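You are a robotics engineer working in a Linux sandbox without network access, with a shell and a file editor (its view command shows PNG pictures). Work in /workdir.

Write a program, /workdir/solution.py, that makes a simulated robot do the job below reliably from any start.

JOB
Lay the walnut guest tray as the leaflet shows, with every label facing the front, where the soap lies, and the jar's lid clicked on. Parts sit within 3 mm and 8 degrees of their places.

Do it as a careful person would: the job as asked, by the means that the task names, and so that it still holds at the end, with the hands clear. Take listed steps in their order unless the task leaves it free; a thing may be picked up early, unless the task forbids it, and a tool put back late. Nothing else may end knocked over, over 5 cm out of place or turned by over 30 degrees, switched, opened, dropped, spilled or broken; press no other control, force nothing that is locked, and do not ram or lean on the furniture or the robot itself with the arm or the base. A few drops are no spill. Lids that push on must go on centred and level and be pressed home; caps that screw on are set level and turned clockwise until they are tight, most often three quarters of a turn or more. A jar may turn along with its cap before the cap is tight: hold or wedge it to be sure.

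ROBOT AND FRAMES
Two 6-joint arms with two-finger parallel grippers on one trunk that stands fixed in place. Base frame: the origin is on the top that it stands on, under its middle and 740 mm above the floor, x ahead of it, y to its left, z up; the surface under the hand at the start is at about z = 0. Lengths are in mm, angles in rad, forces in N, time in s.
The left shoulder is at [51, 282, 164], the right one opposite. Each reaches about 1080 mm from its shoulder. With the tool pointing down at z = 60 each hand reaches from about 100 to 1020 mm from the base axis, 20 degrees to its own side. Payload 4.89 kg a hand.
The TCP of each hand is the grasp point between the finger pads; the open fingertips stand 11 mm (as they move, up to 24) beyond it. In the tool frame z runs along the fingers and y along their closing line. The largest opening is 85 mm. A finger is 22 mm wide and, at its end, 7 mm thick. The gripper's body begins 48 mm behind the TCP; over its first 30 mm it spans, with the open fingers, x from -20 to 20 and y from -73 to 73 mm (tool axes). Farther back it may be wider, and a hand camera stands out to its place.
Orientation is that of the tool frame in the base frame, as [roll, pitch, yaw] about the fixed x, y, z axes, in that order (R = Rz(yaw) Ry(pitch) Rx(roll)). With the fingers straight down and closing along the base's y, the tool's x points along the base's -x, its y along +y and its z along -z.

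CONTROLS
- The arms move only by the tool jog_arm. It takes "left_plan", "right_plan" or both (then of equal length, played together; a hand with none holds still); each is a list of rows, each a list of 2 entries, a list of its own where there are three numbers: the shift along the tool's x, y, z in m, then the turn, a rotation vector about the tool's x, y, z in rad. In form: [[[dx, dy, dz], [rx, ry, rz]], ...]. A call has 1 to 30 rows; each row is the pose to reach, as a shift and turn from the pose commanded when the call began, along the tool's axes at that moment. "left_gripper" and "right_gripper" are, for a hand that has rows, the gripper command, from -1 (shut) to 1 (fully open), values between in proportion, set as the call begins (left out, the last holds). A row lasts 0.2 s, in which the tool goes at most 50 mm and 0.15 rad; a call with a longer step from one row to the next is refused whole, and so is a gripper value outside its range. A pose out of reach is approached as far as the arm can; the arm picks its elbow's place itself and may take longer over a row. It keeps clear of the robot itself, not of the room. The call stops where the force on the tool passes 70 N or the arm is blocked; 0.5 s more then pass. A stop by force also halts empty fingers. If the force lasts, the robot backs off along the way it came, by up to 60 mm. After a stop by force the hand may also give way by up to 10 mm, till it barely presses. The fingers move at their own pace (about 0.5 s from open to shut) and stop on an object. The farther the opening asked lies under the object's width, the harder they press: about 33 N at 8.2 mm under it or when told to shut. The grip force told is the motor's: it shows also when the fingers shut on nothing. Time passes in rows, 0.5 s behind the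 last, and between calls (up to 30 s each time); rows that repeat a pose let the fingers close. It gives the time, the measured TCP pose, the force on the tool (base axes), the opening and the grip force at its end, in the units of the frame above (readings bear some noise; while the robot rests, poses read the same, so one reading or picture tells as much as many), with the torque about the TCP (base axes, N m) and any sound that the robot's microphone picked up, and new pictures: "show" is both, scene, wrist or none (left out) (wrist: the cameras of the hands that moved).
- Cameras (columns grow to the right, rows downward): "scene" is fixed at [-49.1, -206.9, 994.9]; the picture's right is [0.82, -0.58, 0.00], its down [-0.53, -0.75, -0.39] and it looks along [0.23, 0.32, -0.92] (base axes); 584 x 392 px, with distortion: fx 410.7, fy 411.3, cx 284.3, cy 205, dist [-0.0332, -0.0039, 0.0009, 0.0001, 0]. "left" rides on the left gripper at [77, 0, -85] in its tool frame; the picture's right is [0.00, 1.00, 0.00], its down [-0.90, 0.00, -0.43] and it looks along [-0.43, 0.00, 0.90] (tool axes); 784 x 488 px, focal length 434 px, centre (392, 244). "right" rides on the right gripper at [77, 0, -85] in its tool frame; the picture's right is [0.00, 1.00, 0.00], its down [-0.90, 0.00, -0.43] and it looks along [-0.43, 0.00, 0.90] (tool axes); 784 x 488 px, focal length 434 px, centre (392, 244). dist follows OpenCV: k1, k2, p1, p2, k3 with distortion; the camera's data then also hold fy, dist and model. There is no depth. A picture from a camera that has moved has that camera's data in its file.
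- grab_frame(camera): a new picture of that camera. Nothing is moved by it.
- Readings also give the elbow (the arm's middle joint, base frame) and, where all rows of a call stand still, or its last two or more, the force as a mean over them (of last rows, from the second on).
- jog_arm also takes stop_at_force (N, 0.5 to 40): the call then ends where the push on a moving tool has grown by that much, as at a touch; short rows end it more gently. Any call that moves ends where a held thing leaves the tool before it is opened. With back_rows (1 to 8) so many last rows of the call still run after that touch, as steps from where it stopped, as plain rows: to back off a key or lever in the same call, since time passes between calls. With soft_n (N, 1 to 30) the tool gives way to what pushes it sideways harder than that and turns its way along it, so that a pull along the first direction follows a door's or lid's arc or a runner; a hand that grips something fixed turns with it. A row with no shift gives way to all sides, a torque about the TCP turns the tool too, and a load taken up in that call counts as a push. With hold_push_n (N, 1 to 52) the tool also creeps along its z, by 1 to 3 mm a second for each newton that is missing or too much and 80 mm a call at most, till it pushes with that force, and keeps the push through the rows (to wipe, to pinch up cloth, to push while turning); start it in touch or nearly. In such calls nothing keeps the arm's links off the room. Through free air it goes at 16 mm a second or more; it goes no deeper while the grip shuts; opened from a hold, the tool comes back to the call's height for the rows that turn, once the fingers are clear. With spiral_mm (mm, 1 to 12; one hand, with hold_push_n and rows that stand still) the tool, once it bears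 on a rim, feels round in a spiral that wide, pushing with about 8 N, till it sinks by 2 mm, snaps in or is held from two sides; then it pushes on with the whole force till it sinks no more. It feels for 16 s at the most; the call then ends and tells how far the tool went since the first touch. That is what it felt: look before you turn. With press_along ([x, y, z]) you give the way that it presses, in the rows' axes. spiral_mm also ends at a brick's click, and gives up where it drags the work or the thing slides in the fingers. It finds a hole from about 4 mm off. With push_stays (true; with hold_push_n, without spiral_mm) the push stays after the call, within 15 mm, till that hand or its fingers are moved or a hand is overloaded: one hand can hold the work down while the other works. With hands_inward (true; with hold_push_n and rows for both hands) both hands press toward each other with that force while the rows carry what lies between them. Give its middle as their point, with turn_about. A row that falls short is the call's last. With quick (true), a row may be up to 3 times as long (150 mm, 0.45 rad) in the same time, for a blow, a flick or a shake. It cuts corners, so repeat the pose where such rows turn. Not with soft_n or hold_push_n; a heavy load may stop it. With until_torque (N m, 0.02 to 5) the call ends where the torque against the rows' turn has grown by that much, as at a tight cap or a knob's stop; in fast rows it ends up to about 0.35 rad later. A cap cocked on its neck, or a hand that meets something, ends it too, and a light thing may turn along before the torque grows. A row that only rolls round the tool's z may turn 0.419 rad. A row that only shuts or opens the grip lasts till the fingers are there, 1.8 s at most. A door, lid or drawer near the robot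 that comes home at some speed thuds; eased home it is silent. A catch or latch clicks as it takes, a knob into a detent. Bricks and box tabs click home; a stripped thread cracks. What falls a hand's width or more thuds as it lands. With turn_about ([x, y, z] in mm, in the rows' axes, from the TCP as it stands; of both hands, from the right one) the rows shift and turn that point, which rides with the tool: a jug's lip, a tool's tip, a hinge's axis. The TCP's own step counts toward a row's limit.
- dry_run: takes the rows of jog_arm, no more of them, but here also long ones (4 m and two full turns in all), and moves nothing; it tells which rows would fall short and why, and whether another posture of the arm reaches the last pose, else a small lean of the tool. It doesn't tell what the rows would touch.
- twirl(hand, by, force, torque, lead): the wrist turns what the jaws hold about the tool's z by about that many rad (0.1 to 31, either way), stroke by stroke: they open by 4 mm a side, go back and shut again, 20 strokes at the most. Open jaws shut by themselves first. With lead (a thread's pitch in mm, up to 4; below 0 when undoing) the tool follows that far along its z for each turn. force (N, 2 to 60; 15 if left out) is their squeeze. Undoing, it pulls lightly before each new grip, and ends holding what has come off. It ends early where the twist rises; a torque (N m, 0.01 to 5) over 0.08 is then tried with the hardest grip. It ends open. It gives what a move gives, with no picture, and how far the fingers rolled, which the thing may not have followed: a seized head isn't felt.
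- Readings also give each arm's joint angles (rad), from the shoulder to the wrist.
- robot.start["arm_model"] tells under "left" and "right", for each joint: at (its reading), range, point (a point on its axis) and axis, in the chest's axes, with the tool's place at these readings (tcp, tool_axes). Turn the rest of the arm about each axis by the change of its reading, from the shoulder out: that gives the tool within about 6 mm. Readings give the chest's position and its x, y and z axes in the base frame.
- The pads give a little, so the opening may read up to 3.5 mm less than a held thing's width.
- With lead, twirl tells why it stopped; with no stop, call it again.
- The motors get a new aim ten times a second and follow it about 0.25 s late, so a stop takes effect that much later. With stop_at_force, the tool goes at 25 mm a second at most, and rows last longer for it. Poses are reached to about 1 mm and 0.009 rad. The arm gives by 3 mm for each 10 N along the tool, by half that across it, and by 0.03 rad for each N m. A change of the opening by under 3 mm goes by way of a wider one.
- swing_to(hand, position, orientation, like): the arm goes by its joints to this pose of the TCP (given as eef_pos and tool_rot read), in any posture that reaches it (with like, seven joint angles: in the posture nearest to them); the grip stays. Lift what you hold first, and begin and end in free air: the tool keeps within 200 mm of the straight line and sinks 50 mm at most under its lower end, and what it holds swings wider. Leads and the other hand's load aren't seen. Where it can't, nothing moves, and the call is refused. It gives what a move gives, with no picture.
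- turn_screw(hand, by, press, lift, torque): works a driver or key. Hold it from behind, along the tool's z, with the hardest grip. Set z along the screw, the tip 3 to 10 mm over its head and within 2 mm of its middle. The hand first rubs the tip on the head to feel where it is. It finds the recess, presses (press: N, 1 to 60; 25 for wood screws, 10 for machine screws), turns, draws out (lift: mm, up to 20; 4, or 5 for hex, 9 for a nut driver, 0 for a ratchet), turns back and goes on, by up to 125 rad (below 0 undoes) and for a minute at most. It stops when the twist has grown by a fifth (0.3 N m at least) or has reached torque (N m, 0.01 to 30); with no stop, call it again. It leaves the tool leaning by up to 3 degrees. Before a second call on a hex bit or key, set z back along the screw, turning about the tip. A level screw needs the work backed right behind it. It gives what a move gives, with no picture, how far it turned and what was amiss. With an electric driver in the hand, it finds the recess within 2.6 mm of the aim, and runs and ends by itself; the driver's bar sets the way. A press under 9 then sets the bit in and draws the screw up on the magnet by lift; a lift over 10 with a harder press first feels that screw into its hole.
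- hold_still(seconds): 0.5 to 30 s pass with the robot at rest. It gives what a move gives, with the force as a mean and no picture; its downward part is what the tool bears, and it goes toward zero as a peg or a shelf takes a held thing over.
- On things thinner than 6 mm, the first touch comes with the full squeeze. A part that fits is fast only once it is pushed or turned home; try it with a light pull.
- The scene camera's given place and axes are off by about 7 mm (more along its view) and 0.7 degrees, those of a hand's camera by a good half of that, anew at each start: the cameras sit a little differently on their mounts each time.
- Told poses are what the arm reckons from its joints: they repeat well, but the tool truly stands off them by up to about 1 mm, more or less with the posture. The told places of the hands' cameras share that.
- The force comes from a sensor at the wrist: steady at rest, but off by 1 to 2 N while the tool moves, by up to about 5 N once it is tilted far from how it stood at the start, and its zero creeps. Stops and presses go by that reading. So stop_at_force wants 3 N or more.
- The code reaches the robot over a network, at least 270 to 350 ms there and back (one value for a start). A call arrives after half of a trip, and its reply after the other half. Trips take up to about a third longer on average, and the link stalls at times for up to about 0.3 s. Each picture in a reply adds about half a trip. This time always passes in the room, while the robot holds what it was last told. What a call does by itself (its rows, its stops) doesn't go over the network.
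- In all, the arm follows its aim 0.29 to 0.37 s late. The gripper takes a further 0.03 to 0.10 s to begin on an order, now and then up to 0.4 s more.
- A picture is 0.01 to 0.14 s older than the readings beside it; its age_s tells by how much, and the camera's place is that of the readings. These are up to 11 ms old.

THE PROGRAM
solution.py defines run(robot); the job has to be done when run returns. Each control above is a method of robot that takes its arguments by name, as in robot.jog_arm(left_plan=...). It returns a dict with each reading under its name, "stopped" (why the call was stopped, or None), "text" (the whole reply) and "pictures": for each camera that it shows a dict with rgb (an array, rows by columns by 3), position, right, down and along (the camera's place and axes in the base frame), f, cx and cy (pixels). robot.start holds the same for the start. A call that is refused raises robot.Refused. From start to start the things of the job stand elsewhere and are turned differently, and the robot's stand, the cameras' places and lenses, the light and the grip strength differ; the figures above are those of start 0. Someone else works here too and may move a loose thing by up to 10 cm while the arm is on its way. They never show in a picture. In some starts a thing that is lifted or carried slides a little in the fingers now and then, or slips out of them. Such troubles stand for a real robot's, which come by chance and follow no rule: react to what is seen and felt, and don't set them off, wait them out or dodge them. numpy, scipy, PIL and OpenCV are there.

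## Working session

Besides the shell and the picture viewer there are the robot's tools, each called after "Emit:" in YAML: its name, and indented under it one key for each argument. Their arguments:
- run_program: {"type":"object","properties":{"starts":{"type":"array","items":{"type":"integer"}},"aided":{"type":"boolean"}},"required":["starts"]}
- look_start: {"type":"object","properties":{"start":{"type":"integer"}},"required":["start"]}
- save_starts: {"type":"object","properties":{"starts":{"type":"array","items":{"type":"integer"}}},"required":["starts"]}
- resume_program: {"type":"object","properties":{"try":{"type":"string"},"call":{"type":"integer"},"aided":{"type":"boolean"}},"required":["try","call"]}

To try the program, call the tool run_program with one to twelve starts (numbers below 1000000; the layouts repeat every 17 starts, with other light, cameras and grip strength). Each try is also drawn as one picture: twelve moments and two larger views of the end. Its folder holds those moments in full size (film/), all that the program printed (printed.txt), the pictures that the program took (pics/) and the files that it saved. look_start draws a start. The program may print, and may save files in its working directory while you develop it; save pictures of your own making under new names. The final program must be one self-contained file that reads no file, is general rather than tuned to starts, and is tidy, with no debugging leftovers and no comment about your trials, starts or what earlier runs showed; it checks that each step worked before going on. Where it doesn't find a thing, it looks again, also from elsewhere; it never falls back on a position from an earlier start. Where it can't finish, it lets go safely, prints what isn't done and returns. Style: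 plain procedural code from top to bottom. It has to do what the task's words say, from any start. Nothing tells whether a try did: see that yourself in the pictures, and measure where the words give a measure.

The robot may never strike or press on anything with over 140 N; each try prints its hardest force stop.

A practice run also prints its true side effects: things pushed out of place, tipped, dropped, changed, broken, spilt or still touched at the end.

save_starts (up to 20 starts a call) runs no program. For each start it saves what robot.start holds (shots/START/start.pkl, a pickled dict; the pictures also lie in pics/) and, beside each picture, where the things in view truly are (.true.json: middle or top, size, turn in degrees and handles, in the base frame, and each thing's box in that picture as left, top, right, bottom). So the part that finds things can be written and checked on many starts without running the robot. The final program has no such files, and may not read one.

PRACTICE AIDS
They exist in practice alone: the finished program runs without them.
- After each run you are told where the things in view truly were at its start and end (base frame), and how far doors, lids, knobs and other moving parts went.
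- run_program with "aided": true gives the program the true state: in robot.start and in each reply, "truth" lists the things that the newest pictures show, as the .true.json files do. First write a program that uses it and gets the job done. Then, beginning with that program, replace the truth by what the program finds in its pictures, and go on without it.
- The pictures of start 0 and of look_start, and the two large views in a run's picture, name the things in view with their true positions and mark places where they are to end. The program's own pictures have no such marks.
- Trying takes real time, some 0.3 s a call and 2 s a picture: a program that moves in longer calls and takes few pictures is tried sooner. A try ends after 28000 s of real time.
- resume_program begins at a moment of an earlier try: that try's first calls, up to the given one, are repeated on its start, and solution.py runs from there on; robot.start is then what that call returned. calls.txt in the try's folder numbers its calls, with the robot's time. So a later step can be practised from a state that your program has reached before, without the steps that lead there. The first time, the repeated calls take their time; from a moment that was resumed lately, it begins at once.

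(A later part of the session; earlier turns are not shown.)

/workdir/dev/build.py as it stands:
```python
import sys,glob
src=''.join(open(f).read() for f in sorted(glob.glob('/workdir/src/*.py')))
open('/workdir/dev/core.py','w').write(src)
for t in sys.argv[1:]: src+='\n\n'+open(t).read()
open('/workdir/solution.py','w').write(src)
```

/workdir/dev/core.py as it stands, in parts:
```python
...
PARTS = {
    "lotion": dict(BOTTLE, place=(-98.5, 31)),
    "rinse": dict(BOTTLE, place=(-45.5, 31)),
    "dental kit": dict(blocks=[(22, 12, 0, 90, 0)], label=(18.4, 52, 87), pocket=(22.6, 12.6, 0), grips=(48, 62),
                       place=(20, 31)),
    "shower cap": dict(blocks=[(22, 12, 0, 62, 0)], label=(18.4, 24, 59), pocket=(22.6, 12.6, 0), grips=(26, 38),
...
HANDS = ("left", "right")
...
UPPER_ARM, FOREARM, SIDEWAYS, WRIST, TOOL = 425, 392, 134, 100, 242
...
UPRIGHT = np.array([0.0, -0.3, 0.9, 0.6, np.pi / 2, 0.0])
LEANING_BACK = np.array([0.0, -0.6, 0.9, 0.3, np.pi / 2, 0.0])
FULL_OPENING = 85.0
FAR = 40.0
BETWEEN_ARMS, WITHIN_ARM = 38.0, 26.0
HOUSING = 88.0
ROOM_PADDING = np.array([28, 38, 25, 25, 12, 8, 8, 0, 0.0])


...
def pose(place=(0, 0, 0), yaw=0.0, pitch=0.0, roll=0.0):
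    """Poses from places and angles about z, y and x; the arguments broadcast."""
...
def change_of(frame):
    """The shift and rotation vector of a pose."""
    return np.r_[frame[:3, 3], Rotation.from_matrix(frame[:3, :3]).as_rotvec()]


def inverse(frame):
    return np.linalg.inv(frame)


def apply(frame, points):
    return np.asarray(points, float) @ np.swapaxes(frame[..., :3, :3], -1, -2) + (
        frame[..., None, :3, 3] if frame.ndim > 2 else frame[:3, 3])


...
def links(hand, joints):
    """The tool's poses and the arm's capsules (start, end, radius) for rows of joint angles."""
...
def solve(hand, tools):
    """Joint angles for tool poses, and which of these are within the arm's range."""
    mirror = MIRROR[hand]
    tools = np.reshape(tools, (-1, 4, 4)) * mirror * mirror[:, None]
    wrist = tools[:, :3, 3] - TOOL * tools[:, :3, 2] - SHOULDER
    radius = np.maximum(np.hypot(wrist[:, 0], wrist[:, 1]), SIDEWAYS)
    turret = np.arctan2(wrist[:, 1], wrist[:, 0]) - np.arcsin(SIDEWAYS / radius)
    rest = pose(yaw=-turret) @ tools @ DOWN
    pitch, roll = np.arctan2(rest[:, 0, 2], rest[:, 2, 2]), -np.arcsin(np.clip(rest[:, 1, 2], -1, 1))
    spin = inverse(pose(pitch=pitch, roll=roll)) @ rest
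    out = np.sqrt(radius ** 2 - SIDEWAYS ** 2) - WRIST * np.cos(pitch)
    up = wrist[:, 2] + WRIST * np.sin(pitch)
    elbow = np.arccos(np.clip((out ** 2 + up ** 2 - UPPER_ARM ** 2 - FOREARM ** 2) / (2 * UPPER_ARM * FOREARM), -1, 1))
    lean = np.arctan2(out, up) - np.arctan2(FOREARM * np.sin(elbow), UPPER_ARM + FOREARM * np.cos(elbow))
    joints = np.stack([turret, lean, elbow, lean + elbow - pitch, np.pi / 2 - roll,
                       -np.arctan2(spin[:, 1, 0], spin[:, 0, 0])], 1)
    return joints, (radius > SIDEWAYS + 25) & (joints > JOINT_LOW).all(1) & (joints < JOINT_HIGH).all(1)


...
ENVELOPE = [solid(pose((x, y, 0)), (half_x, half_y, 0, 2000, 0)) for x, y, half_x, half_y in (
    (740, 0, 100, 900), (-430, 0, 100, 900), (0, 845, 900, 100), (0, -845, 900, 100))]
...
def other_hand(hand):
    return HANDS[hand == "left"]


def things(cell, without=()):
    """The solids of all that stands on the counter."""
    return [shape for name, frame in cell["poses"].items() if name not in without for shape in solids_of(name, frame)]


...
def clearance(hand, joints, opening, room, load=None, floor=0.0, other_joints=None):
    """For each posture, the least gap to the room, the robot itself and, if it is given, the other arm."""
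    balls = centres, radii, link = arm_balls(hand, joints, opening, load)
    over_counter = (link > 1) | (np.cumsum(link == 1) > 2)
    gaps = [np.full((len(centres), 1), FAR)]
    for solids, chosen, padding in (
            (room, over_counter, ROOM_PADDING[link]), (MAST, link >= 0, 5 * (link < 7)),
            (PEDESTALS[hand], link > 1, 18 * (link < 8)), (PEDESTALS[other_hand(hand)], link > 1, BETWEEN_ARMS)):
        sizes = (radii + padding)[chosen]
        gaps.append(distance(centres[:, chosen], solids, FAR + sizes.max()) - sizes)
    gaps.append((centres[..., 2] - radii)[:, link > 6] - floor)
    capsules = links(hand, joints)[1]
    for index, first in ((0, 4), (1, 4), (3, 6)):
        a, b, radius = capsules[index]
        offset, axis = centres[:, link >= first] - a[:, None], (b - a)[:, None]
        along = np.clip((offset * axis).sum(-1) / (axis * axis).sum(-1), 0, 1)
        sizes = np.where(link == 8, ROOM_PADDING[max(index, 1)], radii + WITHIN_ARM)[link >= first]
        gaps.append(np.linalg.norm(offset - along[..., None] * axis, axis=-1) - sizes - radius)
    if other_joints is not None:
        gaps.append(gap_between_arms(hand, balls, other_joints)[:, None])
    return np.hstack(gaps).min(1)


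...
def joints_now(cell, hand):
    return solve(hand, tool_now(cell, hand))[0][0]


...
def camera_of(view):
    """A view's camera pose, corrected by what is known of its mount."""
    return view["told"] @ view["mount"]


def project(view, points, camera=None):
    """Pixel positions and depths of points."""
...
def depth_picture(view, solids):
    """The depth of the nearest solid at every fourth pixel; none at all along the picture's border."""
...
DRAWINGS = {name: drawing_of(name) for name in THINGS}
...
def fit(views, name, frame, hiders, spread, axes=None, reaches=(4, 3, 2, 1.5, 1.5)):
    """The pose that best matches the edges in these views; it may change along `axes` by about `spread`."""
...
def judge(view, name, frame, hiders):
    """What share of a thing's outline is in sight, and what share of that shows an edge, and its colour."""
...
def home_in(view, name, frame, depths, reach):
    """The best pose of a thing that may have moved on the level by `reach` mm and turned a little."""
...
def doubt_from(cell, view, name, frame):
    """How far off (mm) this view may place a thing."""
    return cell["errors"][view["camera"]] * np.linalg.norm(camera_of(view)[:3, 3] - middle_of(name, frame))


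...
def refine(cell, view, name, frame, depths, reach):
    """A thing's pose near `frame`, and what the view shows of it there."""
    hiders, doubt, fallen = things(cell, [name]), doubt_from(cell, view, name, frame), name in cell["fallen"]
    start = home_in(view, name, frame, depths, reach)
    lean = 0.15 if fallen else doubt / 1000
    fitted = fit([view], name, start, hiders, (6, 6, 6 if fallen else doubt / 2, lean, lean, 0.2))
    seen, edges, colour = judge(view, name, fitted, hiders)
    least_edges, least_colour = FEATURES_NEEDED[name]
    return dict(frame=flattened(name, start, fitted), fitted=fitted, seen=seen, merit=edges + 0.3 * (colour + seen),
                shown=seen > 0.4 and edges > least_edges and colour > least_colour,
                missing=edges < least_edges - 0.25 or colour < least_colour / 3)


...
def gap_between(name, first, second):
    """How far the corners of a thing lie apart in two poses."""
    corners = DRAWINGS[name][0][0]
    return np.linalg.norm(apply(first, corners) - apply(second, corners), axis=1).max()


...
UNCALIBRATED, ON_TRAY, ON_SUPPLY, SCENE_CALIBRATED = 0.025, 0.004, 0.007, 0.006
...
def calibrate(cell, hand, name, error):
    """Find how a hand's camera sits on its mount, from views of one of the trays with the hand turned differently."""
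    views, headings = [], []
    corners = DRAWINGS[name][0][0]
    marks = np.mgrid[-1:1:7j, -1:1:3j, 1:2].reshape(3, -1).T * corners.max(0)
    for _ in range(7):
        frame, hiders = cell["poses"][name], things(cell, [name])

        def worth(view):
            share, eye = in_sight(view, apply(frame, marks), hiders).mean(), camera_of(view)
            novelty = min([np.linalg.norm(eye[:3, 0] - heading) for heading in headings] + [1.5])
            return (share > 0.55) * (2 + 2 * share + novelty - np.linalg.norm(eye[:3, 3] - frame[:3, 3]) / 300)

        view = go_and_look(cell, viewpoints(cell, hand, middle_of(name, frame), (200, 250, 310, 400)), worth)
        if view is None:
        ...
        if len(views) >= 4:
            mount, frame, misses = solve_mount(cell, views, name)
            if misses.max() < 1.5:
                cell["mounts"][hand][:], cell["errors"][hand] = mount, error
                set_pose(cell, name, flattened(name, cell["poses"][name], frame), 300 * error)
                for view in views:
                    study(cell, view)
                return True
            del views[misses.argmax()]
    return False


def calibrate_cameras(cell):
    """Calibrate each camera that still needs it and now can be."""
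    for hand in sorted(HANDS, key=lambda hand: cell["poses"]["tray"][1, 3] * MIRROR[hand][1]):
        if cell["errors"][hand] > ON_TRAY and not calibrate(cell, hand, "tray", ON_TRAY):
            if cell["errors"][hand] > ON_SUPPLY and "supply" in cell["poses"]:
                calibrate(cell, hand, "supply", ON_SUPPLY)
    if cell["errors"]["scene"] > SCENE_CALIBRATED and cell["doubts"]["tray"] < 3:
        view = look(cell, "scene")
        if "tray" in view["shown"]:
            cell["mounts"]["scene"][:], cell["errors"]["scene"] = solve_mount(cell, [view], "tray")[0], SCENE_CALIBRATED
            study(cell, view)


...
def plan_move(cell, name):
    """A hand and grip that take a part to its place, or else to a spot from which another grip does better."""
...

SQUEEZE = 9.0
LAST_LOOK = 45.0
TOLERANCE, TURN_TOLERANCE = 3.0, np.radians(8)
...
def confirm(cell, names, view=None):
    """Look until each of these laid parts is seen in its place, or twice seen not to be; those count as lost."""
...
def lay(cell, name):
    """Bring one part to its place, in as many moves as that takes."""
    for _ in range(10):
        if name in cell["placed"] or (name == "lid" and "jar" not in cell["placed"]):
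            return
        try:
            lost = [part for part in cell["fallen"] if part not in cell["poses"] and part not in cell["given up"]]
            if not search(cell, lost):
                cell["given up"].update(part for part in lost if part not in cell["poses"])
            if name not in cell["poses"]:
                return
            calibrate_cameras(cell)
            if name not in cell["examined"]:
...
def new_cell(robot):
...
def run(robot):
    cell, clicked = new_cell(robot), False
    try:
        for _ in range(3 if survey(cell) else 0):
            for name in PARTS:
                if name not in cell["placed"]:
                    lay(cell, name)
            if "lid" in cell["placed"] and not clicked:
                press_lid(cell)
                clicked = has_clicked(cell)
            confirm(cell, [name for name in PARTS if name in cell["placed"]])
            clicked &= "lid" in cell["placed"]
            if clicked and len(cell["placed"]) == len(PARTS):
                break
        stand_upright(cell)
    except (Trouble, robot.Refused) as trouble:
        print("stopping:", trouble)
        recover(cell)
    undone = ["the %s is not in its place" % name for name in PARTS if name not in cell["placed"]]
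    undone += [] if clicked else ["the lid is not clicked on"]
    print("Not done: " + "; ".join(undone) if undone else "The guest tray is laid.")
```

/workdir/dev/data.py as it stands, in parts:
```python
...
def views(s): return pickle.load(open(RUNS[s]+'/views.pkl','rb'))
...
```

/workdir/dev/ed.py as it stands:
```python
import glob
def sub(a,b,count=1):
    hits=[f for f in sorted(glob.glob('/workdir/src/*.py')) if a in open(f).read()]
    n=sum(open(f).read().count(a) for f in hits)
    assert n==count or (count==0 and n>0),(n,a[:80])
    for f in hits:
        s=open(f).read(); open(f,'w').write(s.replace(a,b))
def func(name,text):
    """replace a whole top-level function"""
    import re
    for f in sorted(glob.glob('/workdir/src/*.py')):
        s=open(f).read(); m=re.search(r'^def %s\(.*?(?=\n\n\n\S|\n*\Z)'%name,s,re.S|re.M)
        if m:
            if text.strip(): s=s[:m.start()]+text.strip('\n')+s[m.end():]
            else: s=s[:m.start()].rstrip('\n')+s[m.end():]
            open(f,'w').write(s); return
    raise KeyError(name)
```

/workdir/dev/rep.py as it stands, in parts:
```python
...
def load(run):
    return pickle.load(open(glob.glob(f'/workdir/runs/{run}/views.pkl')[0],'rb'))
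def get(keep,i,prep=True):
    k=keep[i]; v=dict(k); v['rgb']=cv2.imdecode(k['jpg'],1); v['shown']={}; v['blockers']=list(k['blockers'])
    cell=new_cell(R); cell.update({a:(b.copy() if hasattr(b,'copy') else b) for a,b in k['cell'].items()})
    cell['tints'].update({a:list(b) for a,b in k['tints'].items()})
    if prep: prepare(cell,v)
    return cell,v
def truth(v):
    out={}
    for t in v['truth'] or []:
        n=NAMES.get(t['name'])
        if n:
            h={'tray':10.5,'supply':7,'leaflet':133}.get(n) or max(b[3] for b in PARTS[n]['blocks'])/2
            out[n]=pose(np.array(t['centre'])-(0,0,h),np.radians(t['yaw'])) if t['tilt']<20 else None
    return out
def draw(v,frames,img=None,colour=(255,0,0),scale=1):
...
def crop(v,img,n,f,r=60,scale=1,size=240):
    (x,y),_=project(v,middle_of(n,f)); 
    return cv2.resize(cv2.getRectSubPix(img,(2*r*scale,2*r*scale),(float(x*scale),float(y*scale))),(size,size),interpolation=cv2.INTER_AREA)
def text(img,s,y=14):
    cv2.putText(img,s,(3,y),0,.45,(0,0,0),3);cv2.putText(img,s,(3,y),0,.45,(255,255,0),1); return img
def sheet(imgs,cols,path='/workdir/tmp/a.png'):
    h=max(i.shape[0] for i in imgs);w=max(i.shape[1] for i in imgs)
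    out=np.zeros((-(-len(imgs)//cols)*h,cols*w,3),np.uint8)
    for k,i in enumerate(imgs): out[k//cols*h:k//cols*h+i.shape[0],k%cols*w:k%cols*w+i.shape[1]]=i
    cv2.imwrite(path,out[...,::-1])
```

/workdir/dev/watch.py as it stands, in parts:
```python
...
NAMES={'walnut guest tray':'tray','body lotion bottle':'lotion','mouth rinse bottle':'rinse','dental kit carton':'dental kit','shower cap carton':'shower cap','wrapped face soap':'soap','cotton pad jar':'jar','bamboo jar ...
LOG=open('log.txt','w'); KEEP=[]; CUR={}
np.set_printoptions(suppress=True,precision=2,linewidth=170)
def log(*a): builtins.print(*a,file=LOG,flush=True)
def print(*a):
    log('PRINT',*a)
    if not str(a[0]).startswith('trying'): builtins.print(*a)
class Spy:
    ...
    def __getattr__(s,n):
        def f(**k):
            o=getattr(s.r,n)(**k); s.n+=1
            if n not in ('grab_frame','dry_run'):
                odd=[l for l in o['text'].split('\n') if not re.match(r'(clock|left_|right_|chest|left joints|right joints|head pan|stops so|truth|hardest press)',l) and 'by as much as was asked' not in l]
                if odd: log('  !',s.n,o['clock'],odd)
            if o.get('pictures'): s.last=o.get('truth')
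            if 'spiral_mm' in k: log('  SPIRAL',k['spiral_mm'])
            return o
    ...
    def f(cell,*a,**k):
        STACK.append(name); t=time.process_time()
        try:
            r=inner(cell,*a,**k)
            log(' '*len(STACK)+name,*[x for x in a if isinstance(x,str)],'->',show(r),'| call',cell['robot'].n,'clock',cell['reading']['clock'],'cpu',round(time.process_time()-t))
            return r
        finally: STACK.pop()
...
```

```bash
cd /workdir; python - <<'E'
s=open('dev/watch.py').read()
s=s.replace("            o=getattr(s.r,n)(**k); s.n+=1\n","            if s.n>CAP or s.odd>25: raise RuntimeError('call cap')\n            o=getattr(s.r,n)(**k); s.n+=1\n")
s=s.replace("s.n=0;","s.n=0; s.odd=0;")
s=s.replace("LOG=open","CAP=900; LOG=open")
s=s.replace("                if odd: log('  !',s.n,o['clock'],odd)\n","                if odd: log('  !',s.n,o['clock'],odd)\n                if 'out of reach' in o['text']: s.odd+=1; log('     joints',*[(np.delete(o[h+'_joint angles'],2),solve(h,pose(o[h+'_eef_pos'],*o[h+'_tool_rot'][::-1]))[0][0]) for h in HANDS if h+'_plan' in k])\n")
open('dev/watch.py','w').write(s)
E
cat > tmp/t1.py <<'E'
import sys; sys.path.insert(0,'dev')
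from rep import *
imgs=[]
run,n=sys.argv[1:3]
keep=load(run); f0=None
for i in range(len(keep)):
    f0=truth(keep[i]).get(n,f0)
    if i not in eval(sys.argv[3]): continue
    cell,v=get(keep,i); f=f0; known=cell['poses'].get(n,f)
    depths=np.minimum(depth_picture(v,v['blockers']),depth_picture(v,things(cell,[n])))
    s=refine(cell,v,n,known,depths,cell['doubts'].get(n,0)+doubt_from(cell,v,n,f)+3)
    s2=refine(cell,v,n,f,depths,8)
    print(i,v['camera'],'doubt',round(cell['doubts'].get(n,0)),'off',round(gap_between(n,known,f)),np.array(judge(v,n,s['fitted'],things(cell,[n]))),s['shown'],round(gap_between(n,s['frame'],f)),'from truth',np.array(judge(v,n,s2['fitted'],things(cell,[n]))),round(np.linalg.norm(camera_of(v)[:3,3]-f[:3,3])))
    img=draw(v,{n:s['fitted']},scale=3)
    imgs.append(text(crop(v,img,n,f,60,3,300) if n in PARTS else cv2.resize(img,(588,366),interpolation=cv2.INTER_AREA),f'{i}'))
sheet(imgs[:6 if n not in PARTS else 28],4 if n in PARTS else 2)
E
python tmp/t1.py 018_start0 tray "range(5,12)"
```

```text
5 right doubt 19 off 4 [0.93 0.68 0.91] False 3 from truth [0.94 0.67 0.92] 259
6 right doubt 19 off 4 [0.9  0.59 0.94] False 6 from truth [0.89 0.55 0.91] 261
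7 right doubt 19 off 4 [0.87 0.64 0.54] False 7 from truth [0.86 0.86 0.56] 256
8 right doubt 19 off 4 [1.   0.6  0.92] False 6 from truth [1.   0.59 0.92] 261
9 right doubt 19 off 4 [0.87 0.89 0.73] True 6 from truth [0.87 0.96 0.72] 259
10 right doubt 7 off 6 [0.92 0.99 0.83] True 7 from truth [0.92 0.99 0.83] 261
11 right doubt 7 off 7 [0.75 0.73 0.93] False 5 from truth [0.75 0.78 0.92] 207
```

View /workdir/tmp/a.png

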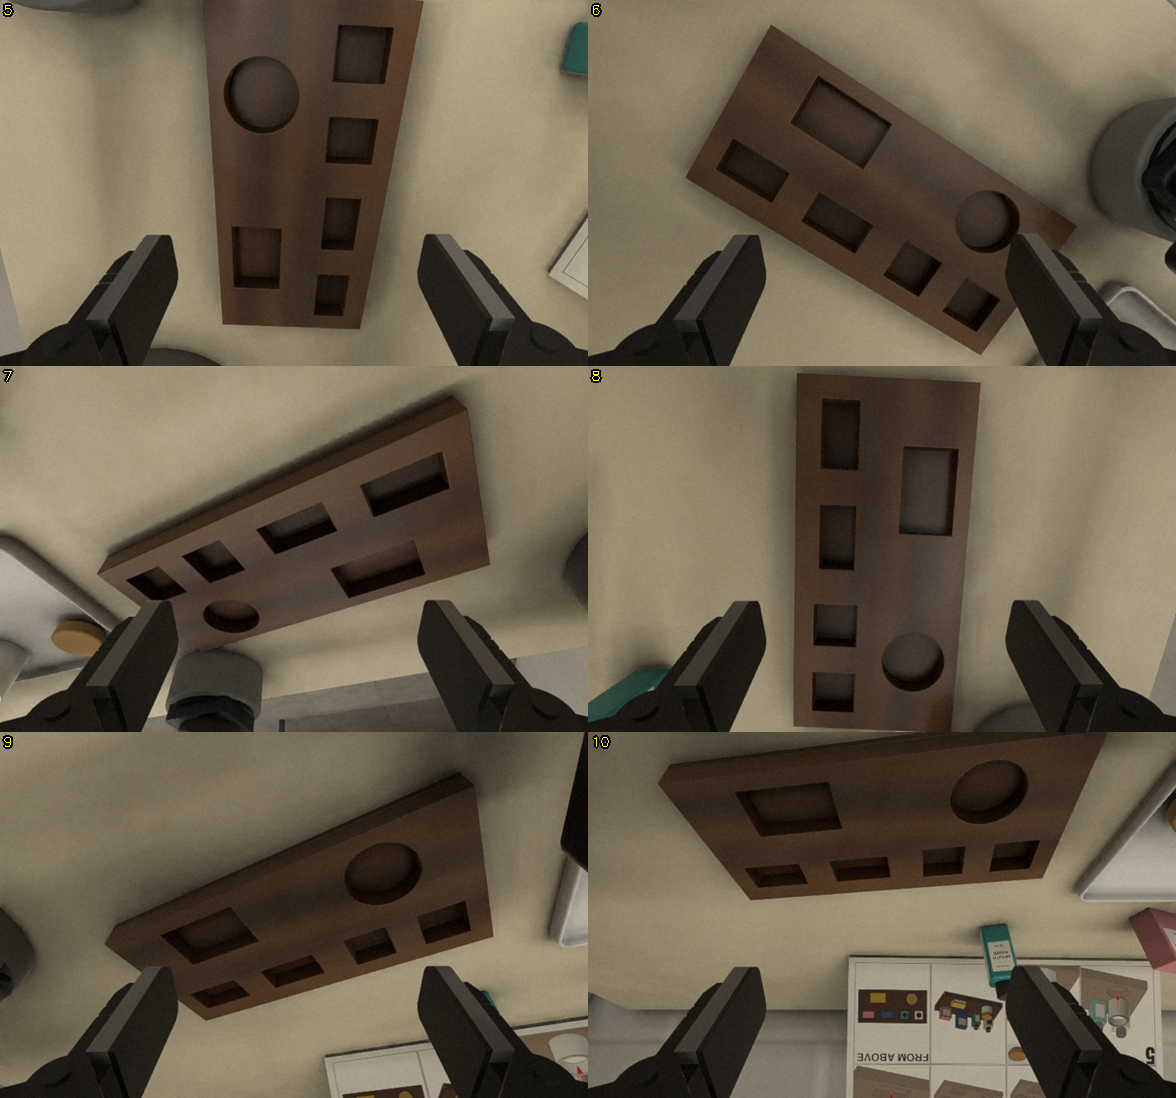

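```bash
cd /workdir; cat > tmp/t3.py <<'E'
import sys; sys.path.insert(0,'dev')
from rep import *
for run,idx in (('018_start0',range(5,17)),('018_start12',range(5,9))):
  keep=load(run); T={}
  for k in keep[:5]: T.update(truth(k))
  for i in idx:
    cell,v=get(keep,i); n='tray' if i<12 else 'supply'; f=cell['poses'][n]; hid=things(cell,[n])
    depths=np.minimum(depth_picture(v,v['blockers']),depth_picture(v,hid))
    st=home_in(v,n,f,depths,28); o=[]
    for reaches in ((4,3,2,1.5,1.5),(8,6,4,3,2,1.5,1.5),(12,9,6,4,3,2,1.5),(10,10,7,5,3,2,1.5)):
        ft=fit([v],n,st,hid,(6,6,3.2,.0065,.0065,.2),None,reaches); o.append(judge(v,n,ft,hid)[1])
    print(i,n,np.array(o),change_of(inverse(T[n])@ft)*(1,1,1,57,57,57))
E
python tmp/t3.py
```

```text
5 tray [0.68 0.79 0.96 0.96] [-5.22  0.69  5.24 -0.16 -0.12  0.23]
6 tray [0.58 0.96 0.96 0.96] [ 1.18 -3.8   6.08  0.07 -0.13  0.29]
7 tray [0.63 0.94 0.94 0.94] [ 3.79  4.72  3.01 -0.14  0.2   0.05]
8 tray [0.6  0.95 0.97 0.98] [ 3.92 -0.89  6.46 -0.1   0.06  0.24]
9 tray [0.89 0.96 0.96 0.96] [-3.72 -4.47  3.08 -0.19 -0.33  0.12]
10 tray [0.99 0.99 0.99 0.99] [-1.58 -5.97  1.22 -0.06 -0.31  0.14]
11 tray [0.77 0.89 0.87 0.87] [-0.94  6.19  3.09 -0.18  0.09  0.2 ]
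12 supply [0.97 0.98 0.97 0.97] [   5.45    0.74    1.59   -0.54    0.2  -178.94]
13 supply [0.9  0.9  0.9  0.94] [ -2.47   5.21   3.56   0.16   0.03 179.02]
14 supply [0.84 0.99 0.99 0.99] [   1.5    -3.45    3.95   -0.04    0.01 -178.92]
15 supply [0.97 0.99 0.99 0.99] [   3.65    3.96    2.21   -0.18    0.52 -178.97]
16 supply [0.99 0.99 0.99 0.99] [  -0.93   -0.52    1.26    0.11   -0.05 -178.94]
5 tray [0.92 0.92 0.92 0.92] [-2.5  -3.96 -0.85 -0.06  0.22  0.7 ]
6 tray [0.98 0.98 0.98 0.98] [ 3.99 -0.01  1.47 -0.36  0.01  0.43]
7 tray [0.97 0.98 0.98 0.98] [ 0.75  3.78  1.85 -0.01 -0.46  0.3 ]
8 tray [0.97 0.97 0.97 0.97] [-4.05  0.24  0.56 -0.03  0.11  0.56]
```

```bash
cd /workdir; cat > dev/probe2.py <<'E'
def run(robot):
    np.set_printoptions(suppress=True,precision=2)
    cell=new_cell(robot)
    for h in HANDS:
        q=joints_now(cell,h); print(h,np.array(robot.start[h+'_joint angles']),q,robot.start[h+'_eef_pos'],clearance(h,q,85,[],None,0,joints_now(cell,other_hand(h))))
E
python dev/build.py dev/probe2.py; sed -n 55,71p runs/018_start0/calls.txt
```

```text
55 156.6 s jog_arm
56 157.9 s hold_still
57 158.3 s grab_frame
58 165.5 s jog_arm
59 169.0 s jog_arm
60 171.9 s jog_arm
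61 173.3 s jog_arm
62 174.5 s jog_arm
63 175.7 s jog_arm
64 177.8 s jog_arm
65 179.0 s jog_arm
66 181.1 s jog_arm
67 182.3 s jog_arm
68 187.2 s jog_arm
69 188.9 s jog_arm
70 190.9 s jog_arm
71 192.1 s jog_arm
```

Emit:
resume_program:
  try: "018_start0"
  call: 60

```text
start 0: the program ran to its end; ended at 172 s after 0 calls; force stops 0; side effects: none; picture: runs/019_start0/film.png
truly, at the start (base frame, mm): walnut guest tray middle [152.0, -145.0, 11.0], turned -83.0 degrees; body lotion bottle middle [300.0, 330.0, 41.0], turned 166.0 degrees; mouth rinse bottle middle [315.0, -14.0, 41.0], turned -77.0 degrees; dental kit carton middle [-41.0, 235.0, 45.0], turned -16.0 degrees; shower cap carton middle [285.0, 152.0, 31.0], turned -109.0 degrees; wrapped face soap middle [124.0, 285.0, 19.0], turned -90.0 degrees; cotton pad jar middle [126.0, 180.0, 27.0], turned -90.0 degrees; bamboo jar lid middle [127.0, 74.0, 13.0], turned 79.0 degrees; guest tray leaflet middle [481.0, 19.0, 133.0], turned -92.0 degrees; white supply tray middle [160.0, 190.0, 7.0], turned -90.0 degrees
truly, at the end (base frame, mm): walnut guest tray middle [152.0, -145.0, 11.0], turned -83.0 degrees; body lotion bottle middle [300.0, 330.0, 41.0], turned 166.0 degrees; mouth rinse bottle middle [315.0, -14.0, 41.0], turned -77.0 degrees; dental kit carton middle [-41.0, 235.0, 45.0], turned -16.0 degrees; shower cap carton middle [285.0, 152.0, 31.0], turned -109.0 degrees; wrapped face soap middle [124.0, 285.0, 19.0], turned -90.0 degrees; cotton pad jar middle [126.0, 180.0, 27.0], turned -90.0 degrees; guest tray leaflet middle [481.0, 19.0, 133.0], turned -92.0 degrees; white supply tray middle [160.0, 190.0, 7.0], turned -90.0 degrees
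left [-1.55 -1.61  0.    0.87 -0.74  1.57  0.07] [1.14 0.29 1.63 1.92 1.57 2.76] [184.2, -171.1, 196.5] [32.]
right [ 1.15 -0.3   0.    0.91  0.61  1.57  0.01] [ 1.15 -0.3   0.91  0.61  1.57  0.02] [17.6, -186.6, 650.6] [32.]
```

```bash
cd /workdir; python - <<'E'
import sys; sys.path.insert(0,'dev')
from ed import *
sub('LEANING_BACK = np.array([0.0, -0.6, 0.9, 0.3, np.pi / 2, 0.0])','LEANING_BACK = np.array([0.0, -0.5, 1.1, 0.6, np.pi / 2, 0.0])')
sub('HOUSING = 88.0\n','HOUSING = 88.0\nLEAST_REACH = 85.0\n')
sub('(radius > SIDEWAYS + 25) & (joints','(radius > np.hypot(SIDEWAYS, LEAST_REACH)) & (joints')
sub('''    """For each posture, the least gap to the room, the robot itself and, if it is given, the other arm."""
''','''    """For each posture, the least gap to the room, the robot itself, the arm's dead centre and the other arm."""
''')
sub('''    gaps = [np.full((len(centres), 1), FAR)]
''','''    _, lean, elbow, wrist = np.atleast_2d(joints).T[:4, :, None]
    reach = UPPER_ARM * np.sin(lean) + FOREARM * np.sin(lean + elbow) + WRIST * np.cos(lean + elbow - wrist)
    gaps = [np.minimum(reach - LEAST_REACH, FAR)]
''')
sub('''    fitted = fit([view], name, start, hiders, (6, 6, 6 if fallen else doubt / 2, lean, lean, 0.2))
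''','''    blur = 0.3 * doubt * np.ptp(project(view, apply(start, DRAWINGS[name][0][0]))[0], axis=0).max() / 65
    fitted = fit([view], name, start, hiders, (6, 6, 6 if fallen else doubt / 2, lean, lean, 0.2), None, np.geomspace(max(blur, 4), 1.5, 6))
''')
sub('''    blur = 0.3 * doubt * np.ptp(project(view, apply(start, DRAWINGS[name][0][0]))[0], axis=0).max() / 65
    fitted = fit([view], name, start, hiders, (6, 6, 6 if fallen else doubt / 2, lean, lean, 0.2), None, np.geomspace(max(blur, 4), 1.5, 6))
''','''    size = np.linalg.norm(np.ptp(project(view, apply(start, DRAWINGS[name][0][0]))[0], axis=0))
    reaches = np.geomspace(np.clip(cell["errors"][view["camera"]] * size, 4, 12), 1.5, 6)
    fitted = fit([view], name, start, hiders, (6, 6, 6 if fallen else doubt / 2, lean, lean, 0.2), None, reaches)
''')
sub('''    views, headings = [], []
    corners = DRAWINGS[name][0][0]
''','''    views, headings = [], []
    if name not in cell["poses"] or (hand, name) in cell["given up"]:
        return False
    corners = DRAWINGS[name][0][0]
''')
sub('''            del views[misses.argmax()]
    return False
''','''            del views[misses.argmax()]
    cell["given up"].add((hand, name))
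    return False
''')
sub(''' > ON_SUPPLY and "supply" in cell["poses"]:''',''' > ON_SUPPLY:''')
sub('''        if name in cell["placed"] or (name == "lid" and "jar" not in cell["placed"]):
''','''        if name in cell["placed"] or (name == "lid" and "jar" not in cell["placed"]) or cell["reading"]["clock"] > PATIENCE:
''')
sub('SQUEEZE = 9.0\n','PATIENCE = 3000.0\nSQUEEZE = 9.0\n')
sub('''            confirm(cell, [name for name in PARTS if name in cell["placed"]])
''','''            hidden = {"jar"} if "lid" in cell["placed"] else set()
            confirm(cell, [name for name in PARTS if name in cell["placed"] - hidden])
''')
E
python dev/build.py dev/watch.py; python - <<'E'
import sys; sys.path.insert(0,'/workdir/dev')
from rep import *
for p in (UPRIGHT,LEANING_BACK):
    q=np.array([np.r_[t,p[1:]] for t in np.arange(-2.4,2,.4)])
    print(clearance('right',q,85,ENVELOPE),solve('right',links('right',q)[0])[1].all())
E
tail -12 runs/018_start12/log.txt | cut -c1-150; python tmp/t1.py 018_start12 lid "range(58,63)"
```

```text
[29.79 31.82 40.   40.   40.   40.   40.   40.   40.   40.   40.  ] True
[32.58 32.58 32.58 32.58 32.58 32.58 32.58 32.58 32.58 32.58 31.75] True
      inplace jar None
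      view 68  l ['confirm'] trsu
      inplace jar None
      view 69  l ['confirm'] su
      inplace jar None
      view 70  l ['confirm'] su
      inplace jar None
      view 71  r ['confirm'] su
      inplace jar None
      view 72  l ['confirm'] su
 confirm ->  | call 340 clock 759.4 cpu 13
PRINT The guest tray is laid.
58 left doubt 1 off 32 [1.   0.78 0.88] False 32 from truth [1.   0.8  0.89] 227
59 left doubt 1 off 32 [1.   0.97 0.97] True 32 from truth [1.   0.96 0.96] 226
60 left doubt 1 off 32 [1.   0.79 0.76] False 33 from truth [1.   0.75 0.75] 225
61 left doubt 1 off 32 [1.   0.88 0.85] True 32 from truth [1.   0.88 0.84] 287
62 left doubt 1 off 32 [1.   0.9  0.99] True 32 from truth [1.   0.9  0.99] 234
```

Emit:
run_program:
  starts: [0,3]
  aided: true

```text
start 0: the program ran to its end; ended at 821 s after 365 calls; force stops 0; side effects: none; picture: runs/020_start0/film.png
truly, at the start (base frame, mm): walnut guest tray middle [152.0, -145.0, 11.0], turned -83.0 degrees; body lotion bottle middle [300.0, 330.0, 41.0], turned 166.0 degrees; mouth rinse bottle middle [315.0, -14.0, 41.0], turned -77.0 degrees; dental kit carton middle [-41.0, 235.0, 45.0], turned -16.0 degrees; shower cap carton middle [285.0, 152.0, 31.0], turned -109.0 degrees; wrapped face soap middle [124.0, 285.0, 19.0], turned -90.0 degrees; cotton pad jar middle [126.0, 180.0, 27.0], turned -90.0 degrees; bamboo jar lid middle [127.0, 74.0, 13.0], turned 79.0 degrees; guest tray leaflet middle [481.0, 19.0, 133.0], turned -92.0 degrees; white supply tray middle [160.0, 190.0, 7.0], turned -90.0 degrees
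truly, at the end (base frame, mm): walnut guest tray middle [150.0, -146.0, 11.0], turned -82.0 degrees; body lotion bottle middle [168.0, -45.0, 47.0], turned -82.0 degrees; mouth rinse bottle middle [175.0, -98.0, 47.0], turned -82.0 degrees; dental kit carton middle [184.0, -163.0, 51.0], turned -82.0 degrees; shower cap carton middle [193.0, -232.0, 37.0], turned -82.0 degrees; wrapped face soap middle [126.0, -206.0, 21.0], turned -82.0 degrees; cotton pad jar middle [112.0, -79.0, 29.0], turned -115.0 degrees; bamboo jar lid middle [113.0, -79.0, 55.0], turned 156.0 degrees
The guest tray is laid.

start 3: the program ran to its end; ended at 1575 s after 547 calls; force stops 0; side effects: none; picture: runs/020_start3/film.png
truly, at the start (base frame, mm): walnut guest tray middle [167.0, -161.0, 11.0], turned -92.0 degrees; body lotion bottle middle [-20.0, 264.0, 41.0], turned -84.0 degrees; mouth rinse bottle middle [369.0, 212.0, 41.0], turned 126.0 degrees; shower cap carton middle [330.0, 334.0, 31.0], turned -89.0 degrees; wrapped face soap middle [141.0, 260.0, 19.0], turned -107.0 degrees; cotton pad jar middle [125.0, 176.0, 27.0], turned -90.0 degrees; bamboo jar lid middle [126.0, 86.0, 13.0], turned -90.0 degrees; guest tray leaflet middle [408.0, -105.0, 133.0], turned -107.0 degrees
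truly, at the end (base frame, mm): walnut guest tray middle [167.0, -164.0, 11.0], turned -93.0 degrees; body lotion bottle middle [202.0, -67.0, 47.0], turned -93.0 degrees; mouth rinse bottle middle [200.0, -120.0, 47.0], turned -93.0 degrees; dental kit carton middle [197.0, -185.0, 51.0], turned -93.0 degrees; shower cap carton middle [193.0, -254.0, 37.0], turned -93.0 degrees; wrapped face soap middle [133.0, -217.0, 21.0], turned -93.0 degrees; cotton pad jar middle [142.0, -92.0, 29.0], turned 5.0 degrees; bamboo jar lid middle [141.0, -92.0, 55.0], turned 28.0 degrees
The guest tray is laid.
```

```bash
cd /workdir; cat > dev/dig.sh <<'E'
#!/bin/bash
# short digest of runs matching $1
for d in /workdir/runs/$1; do
echo "== $(basename $d): $(grep -c ' view ' $d/log.txt) views, $(grep -c SPIRAL $d/log.txt) spirals, $(tail -1 $d/calls.txt | cut -d' ' -f1-3)"
grep -E "PRINT|LOSE|ERR|MOVED|UNSEEN|LYING|out of reach|joints|Error|False|inplace|set_down|plan_move.*(None|array)|^  ! " $d/log.txt | grep -v -E "it sank and bears|heard: snap'\]|guest tray is laid|where the push|touch" | sed 's/^ *//' | cut -c1-${2:-170} | head -${3:-25}
done
E
chmod +x dev/dig.sh; dev/dig.sh "02[0-9]_*"
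```

```text
== 020_start0: 89 views, 3 spirals, 365 821.1 s
calibrate left tray -> False | call 23 clock 64.3 cpu 0
calibrate left tray -> False | call 82 clock 193.9 cpu 0
inplace rinse None
calibrate left tray -> False | call 121 clock 284.2 cpu 0
plan_move soap -> ('right', 2.27, 'tilt', 0.3, array([285., -40.,   0.])) | call 225 clock 520.9 cpu 1
view 53  r ['set_down'] solija held[-0.1  0.1 -0.4]
view 54  r ['set_down'] so
set_down right -> True | call 247 clock 564.7 cpu 1
== 020_start3: 139 views, 3 spirals, 547 1574.3 s
calibrate left tray -> False | call 20 clock 55.2 cpu 0
view 12  r ['examine'] surililoja MOVED rinse[4. 8. 0.] ERR rinse 10/3
plan_move lotion -> None | call 50 clock 131.9 cpu 16
PRINT trying again: no grip takes the lotion to its place
calibrate left tray -> False | call 50 clock 131.9 cpu 0
PRINT trying again: the lotion does not show clearly
calibrate left tray -> False | call 53 clock 165.7 cpu 0
PRINT trying again: the lotion does not show clearly
calibrate left tray -> False | call 56 clock 199.1 cpu 0
PRINT trying again: the lotion does not show clearly
calibrate left tray -> False | call 59 clock 232.6 cpu 0
PRINT trying again: the lotion does not show clearly
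calibrate left tray -> False | call 62 clock 266.0 cpu 0
PRINT trying again: the lotion does not show clearly
calibrate left tray -> False | call 65 clock 299.4 cpu 0
PRINT trying again: the lotion does not show clearly
calibrate left tray -> False | call 68 clock 332.9 cpu 0
PRINT trying again: the lotion does not show clearly
calibrate left tray -> False | call 71 clock 366.3 cpu 0
PRINT trying again: the lotion does not show clearly
calibrate left tray -> False | call 74 clock 399.7 cpu 0
PRINT trying again: the lotion does not show clearly
calibrate left tray -> False | call 77 clock 433.2 cpu 0
view 23  r ['examine'] surishso MOVED rinse[-7. -6.  0.]
calibrate left tray -> False | call 116 clock 562.2 cpu 0
```

```bash
cd /workdir; grep -v -E "calibrate left tray|not show clearly|recover" runs/020_start3/log.txt | sed 's/^ *//' | cut -c1-150 | head -100
```

```text
view 0  s ['survey'] letrsurishsoliloja +leaflet[ 410. -113.    0.] +tray[ 170. -170.    0.] +supply[163. 179.  -0.] +rinse[377. 206.   0.] +shower ca
view 1  s ['survey'] letrsurideshliloja +dental kit[212. 369.   0.]
view 2  l ['survey'] surideshsolija
survey ->  | call 7 clock 23.4 cpu 10
view 3  r ['calibrate'] tr
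view 4  r ['calibrate'] tr
view 5  r ['calibrate'] tr
view 6  r ['calibrate'] tr
mount [ 3.05  3.31 -3.61 -0.17 -0.06 -0.11] miss [0.14 0.3  0.2  0.17]
view 6 again r ['calibrate'] tr
view 6 again r ['calibrate'] tr
view 6 again r ['calibrate'] tr
view 6 again r ['calibrate'] tr
calibrate right tray -> True | call 20 clock 55.2 cpu 4
view 7  l ['calibrate'] sudesolija
view 8  l ['calibrate'] sudesolija
view 9  l ['calibrate'] suridesolija
view 10  l ['calibrate'] suridesolija
mount [-0.06 -0.42  0.69 -0.05 -0.04  0.01] miss [0.19 0.2  0.63 0.35]
view 10 again l ['calibrate'] sudesolija
view 10 again l ['calibrate'] sudesolija
view 10 again l ['calibrate'] suridesolija
view 10 again l ['calibrate'] suridesolija
calibrate left supply -> True | call 34 clock 80.4 cpu 2
view 11  s [] letrsuridelilo
mount [-1.59  0.63  0.11 -0.18 -0.45 -0.07] miss [0.06]
view 11 again s [] letrsuridelilo
view 12  r ['examine'] surililoja MOVED rinse[4. 8. 0.] ERR rinse 10/3
view 13  r ['examine'] loja
examine lotion ->  | call 50 clock 131.9 cpu 27
plan_move lotion -> None | call 50 clock 131.9 cpu 16
PRINT trying again: no grip takes the lotion to its place
view 14  r ['examine'] susoloja
view 15  r ['examine'] susoloja
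view 16  r ['examine'] susoloja
view 17  r ['examine'] susoloja
view 18  r ['examine'] susoloja
view 19  r ['examine'] susoloja
view 20  r ['examine'] susoloja
view 21  r ['examine'] susoloja
view 22  r ['examine'] susoloja
view 23  r ['examine'] surishso MOVED rinse[-7. -6.  0.]
view 24  l ['examine'] rija
examine rinse ->  | call 85 clock 482.7 cpu 3
plan_move rinse -> ('right', 0.77, 'tilt', 0.0, '') | call 85 clock 482.7 cpu 0
view 25  r ['take'] rishja
view 26  r ['take'] ri
take rinse ->  | call 99 clock 513.6 cpu 1
view 27  r ['put_in_place'] ritr held[ 0.1 -0.4  4.7]
view 28  r ['put_in_place'] ri held[ 0.  -0.   0.5]
! 112 556.9 ['the right tool went since the first touch: [-2.9, -0.8, 0.0]']
SPIRAL 3
put_in_place right ->  | call 114 clock 560.8 cpu 1
view 29  r [] tr
confirm ->  | call 116 clock 562.2 cpu 0
view 30  r ['examine'] desh
view 31  r ['examine'] su
view 32  r ['examine'] deso
examine dental kit ->  | call 129 clock 596.4 cpu 4
plan_move dental kit -> ('right', 2.78, 'tilt', 0.55, '') | call 129 clock 596.4 cpu 1
view 33  r ['take'] de
view 34  r ['take'] 
take dental kit ->  | call 143 clock 627.3 cpu 0
view 35  r ['put_in_place'] detrli held[ 0.4  0.4 -0.3]
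view 36  r ['put_in_place'] detr held[ 0.5  0.4 -0.6]
put_in_place right ->  | call 157 clock 655.0 cpu 1
view 37  r [] tr
confirm ->  | call 159 clock 656.3 cpu 0
view 38  r ['examine'] sh
view 39  r ['examine'] shso
examine shower cap ->  | call 165 clock 671.4 cpu 2
plan_move shower cap -> ('right', 1.89, 'tilt', 0.0, array([330., 320.,   0.])) | call 165 clock 671.4 cpu 1
view 40  r ['take'] sh
view 41  r ['take'] sh
take shower cap ->  | call 178 clock 696.9 cpu 0
view 42  r ['set_down'] shso held[-1.6  0.4  7.1]
view 43  r ['set_down'] sh
set_down right -> True | call 187 clock 715.4 cpu 0
plan_move shower cap -> ('right', 0.95, 'tilt', 0.3, '') | call 187 clock 715.4 cpu 0
view 44  r ['take'] sh
view 45  r ['take'] 
take shower cap ->  | call 200 clock 740.6 cpu 0
view 46  r ['put_in_place'] sh held[-0.9 -0.9  3.5]
view 47  r ['put_in_place'] sh held[-1.6  0.6  1.6]
! 213 770.2 ['the right tool went since the first touch: [0.1, -3.3, -14.8]', 'stopped in row 2 (right hand): it sank and bears again, or is held from
SPIRAL 3
put_in_place right ->  | call 215 clock 774.0 cpu 0
view 48  r [] 
confirm ->  | call 217 clock 775.3 cpu 0
view 49  r ['examine'] susoloja
view 50  r ['examine'] suja
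view 51  r ['examine'] suso
examine soap ->  | call 230 clock 810.5 cpu 3
plan_move soap -> None | call 230 clock 810.5 cpu 4
PRINT trying again: no grip takes the soap to its place
view 52  r ['examine'] susoloja
view 53  r ['examine'] suloja
view 54  r ['examine'] suja
view 55  r ['examine'] susolija
examine soap ->  | call 243 clock 847.5 cpu 5
```

View /workdir/runs/020_start3/film.png

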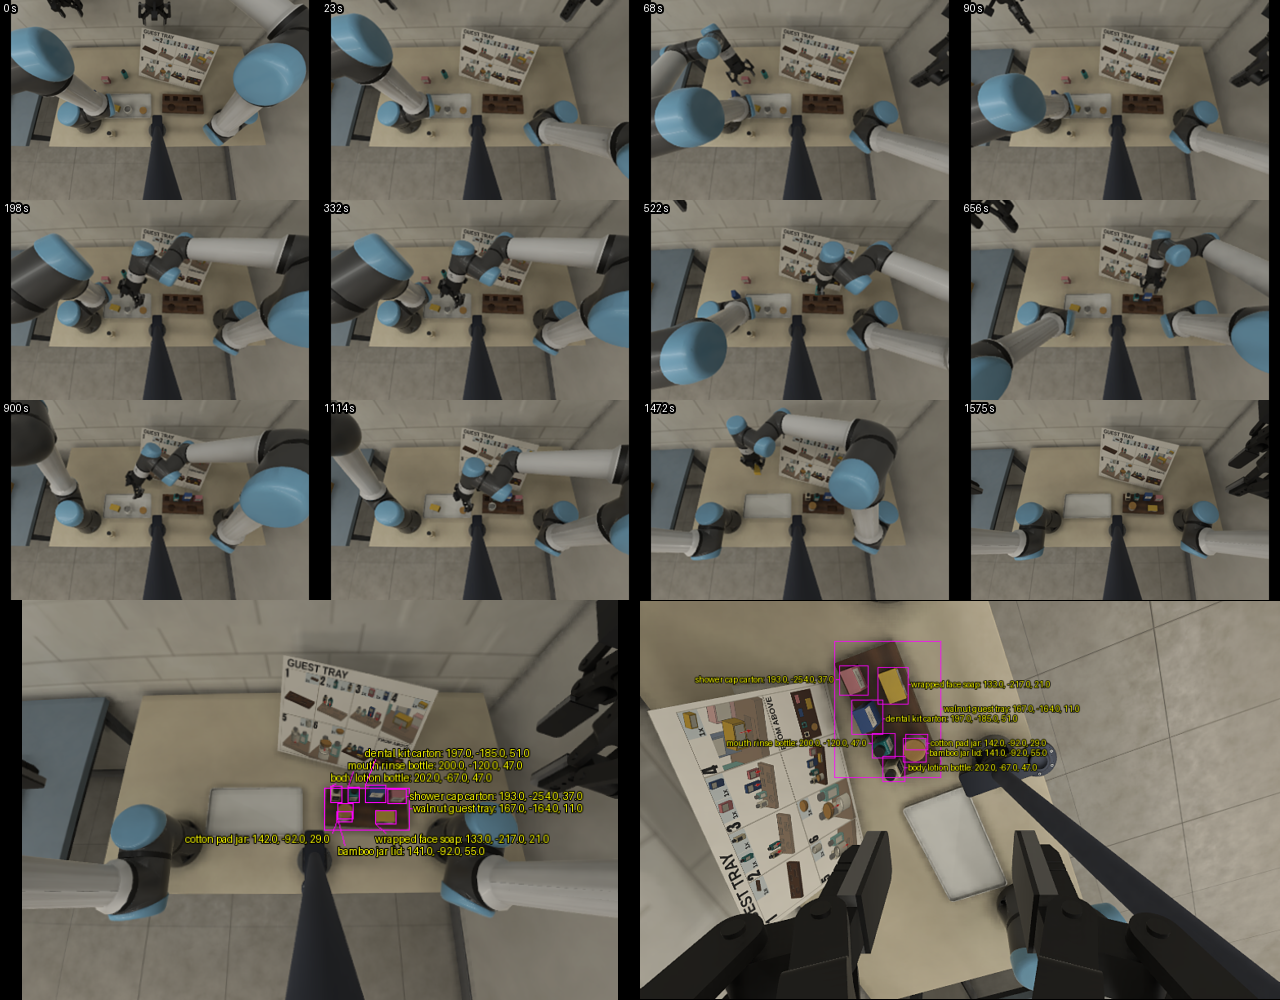

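```bash
cd /workdir; grep -n -i -E "housing|PADDING|swing" dev/aided1.py | cut -c1-200 | head -20; for r in runs/0{0[1-9],1[0-4]}_*; do [ -f $r/solution.py ] && echo "$(basename $r) $(grep -m1 -E '^ROOM_PADDING|^HOUSING' $r/solution.py | cut -c1-70) $(grep -h -o -E "[a-z' ]*leant on[a-z ]*|hardest press[^']*" $r/log.txt 2>/dev/null | tail -1)"; done | head -60; ls runs/010_start3
```

```text
002_start0  
003_start0  
004_start0  
005_start0  
005_start12  
006_start0  
007_start0  
007_start1  
007_start2  
007_start3  
007_start4  
007_start5  
007_start6  
007_start7  
007_start8  
008_start10  
008_start11  
008_start12  
008_start13  
008_start14  
008_start15  
008_start16  
008_start9  
009_start5  'the left upper arm leant on something
010_start0 HOUSING = 88.0 
011_start1 HOUSING = 88.0 
011_start11 HOUSING = 88.0 
011_start12 HOUSING = 88.0 
011_start15 HOUSING = 88.0 
011_start2 HOUSING = 88.0 
011_start3 HOUSING = 88.0 
011_start5 HOUSING = 88.0 
011_start7 HOUSING = 88.0 
012_start10 HOUSING = 88.0 
012_start13 HOUSING = 88.0 
012_start14 HOUSING = 88.0 
012_start16 HOUSING = 88.0 'the right forearm leant on something
012_start4 HOUSING = 88.0 
012_start6 HOUSING = 88.0 
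012_start8 HOUSING = 88.0 
012_start9 HOUSING = 88.0 
013_start0 HOUSING = 88.0 hardest press of base, trunk or arm so far: 76 N
014_start0 HOUSING = 88.0 ls: cannot access 'runs/010_start3': No such file or directory
```

```bash
cd /workdir; grep -B6 -A3 "leant on" runs/009_start5/log.txt | cut -c1-260 | head -30; ls runs | grep 009; python - <<'E'
import json
j=json.load(open('/workdir/shots/5/pics/000_scene.true.json'))
for t in (j['things'] if isinstance(j,dict) else j): print(t['name'],t['centre'])
E
```

```text
{'tray': array([ 135., -121.,    0.]), 'lotion': array([283., 259.,   0.]), 'dental kit': array([169.,  97.,   4.]), 'shower cap': array([264.,  80.,   0.]), 'soap': array([ 98., 249.,   4.]), 'jar': array([110., 180.,   4.]), 'lid': array([105.,  65.,   4.]),
0.0 -0.3 [('mouth rinse bottle', [175.0, 367.0, 41.0], 0)]
0.0 -0.5 [('mouth rinse bottle', [175.0, 367.0, 41.0], 0)]
0.0 -0.7 [('mouth rinse bottle', [175.0, 367.0, 41.0], 0)]
  ! 13 19.1 ['the left upper arm leant on something, up to 9 N']
0.0 -0.9 [('mouth rinse bottle', [177.0, 373.0, 41.0], 0)]
  ! 16 22.8 ['the left upper arm leant on something, up to 14 N']
  ! 17 24.1 ['the left upper arm leant on something, up to 7 N']
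0.0 -1.1 [('mouth rinse bottle', [184.0, 397.0, 41.0], 0)]
  ! 19 26.3 ['the left upper arm leant on something, up to 12 N']
  ! 20 27.6 ['the left upper arm leant on something, up to 11 N']
0.0 -1.25 [('mouth rinse bottle', [186.0, 415.0, 41.0], 0)]
  ! 22 32.0 ['the left upper arm leant on something, up to 29 N']
0.0 -0.3 [('mouth rinse bottle', [186.0, 418.0, 41.0], 0)]
-0.22 -0.3 [('mouth rinse bottle', [186.0, 418.0, 41.0], 0)]
-0.22 -0.5 [('mouth rinse bottle', [186.0, 418.0, 41.0], 0)]
009_start5
walnut guest tray [135.0, -121.0, 11.0]
body lotion bottle [283.0, 259.0, 41.0]
dental kit carton [169.0, 97.0, 49.0]
shower cap carton [264.0, 80.0, 31.0]
wrapped face soap [98.0, 249.0, 19.0]
cotton pad jar [110.0, 180.0, 27.0]
bamboo jar lid [105.0, 65.0, 13.0]
guest tray leaflet [496.0, 3.0, 133.0]
```

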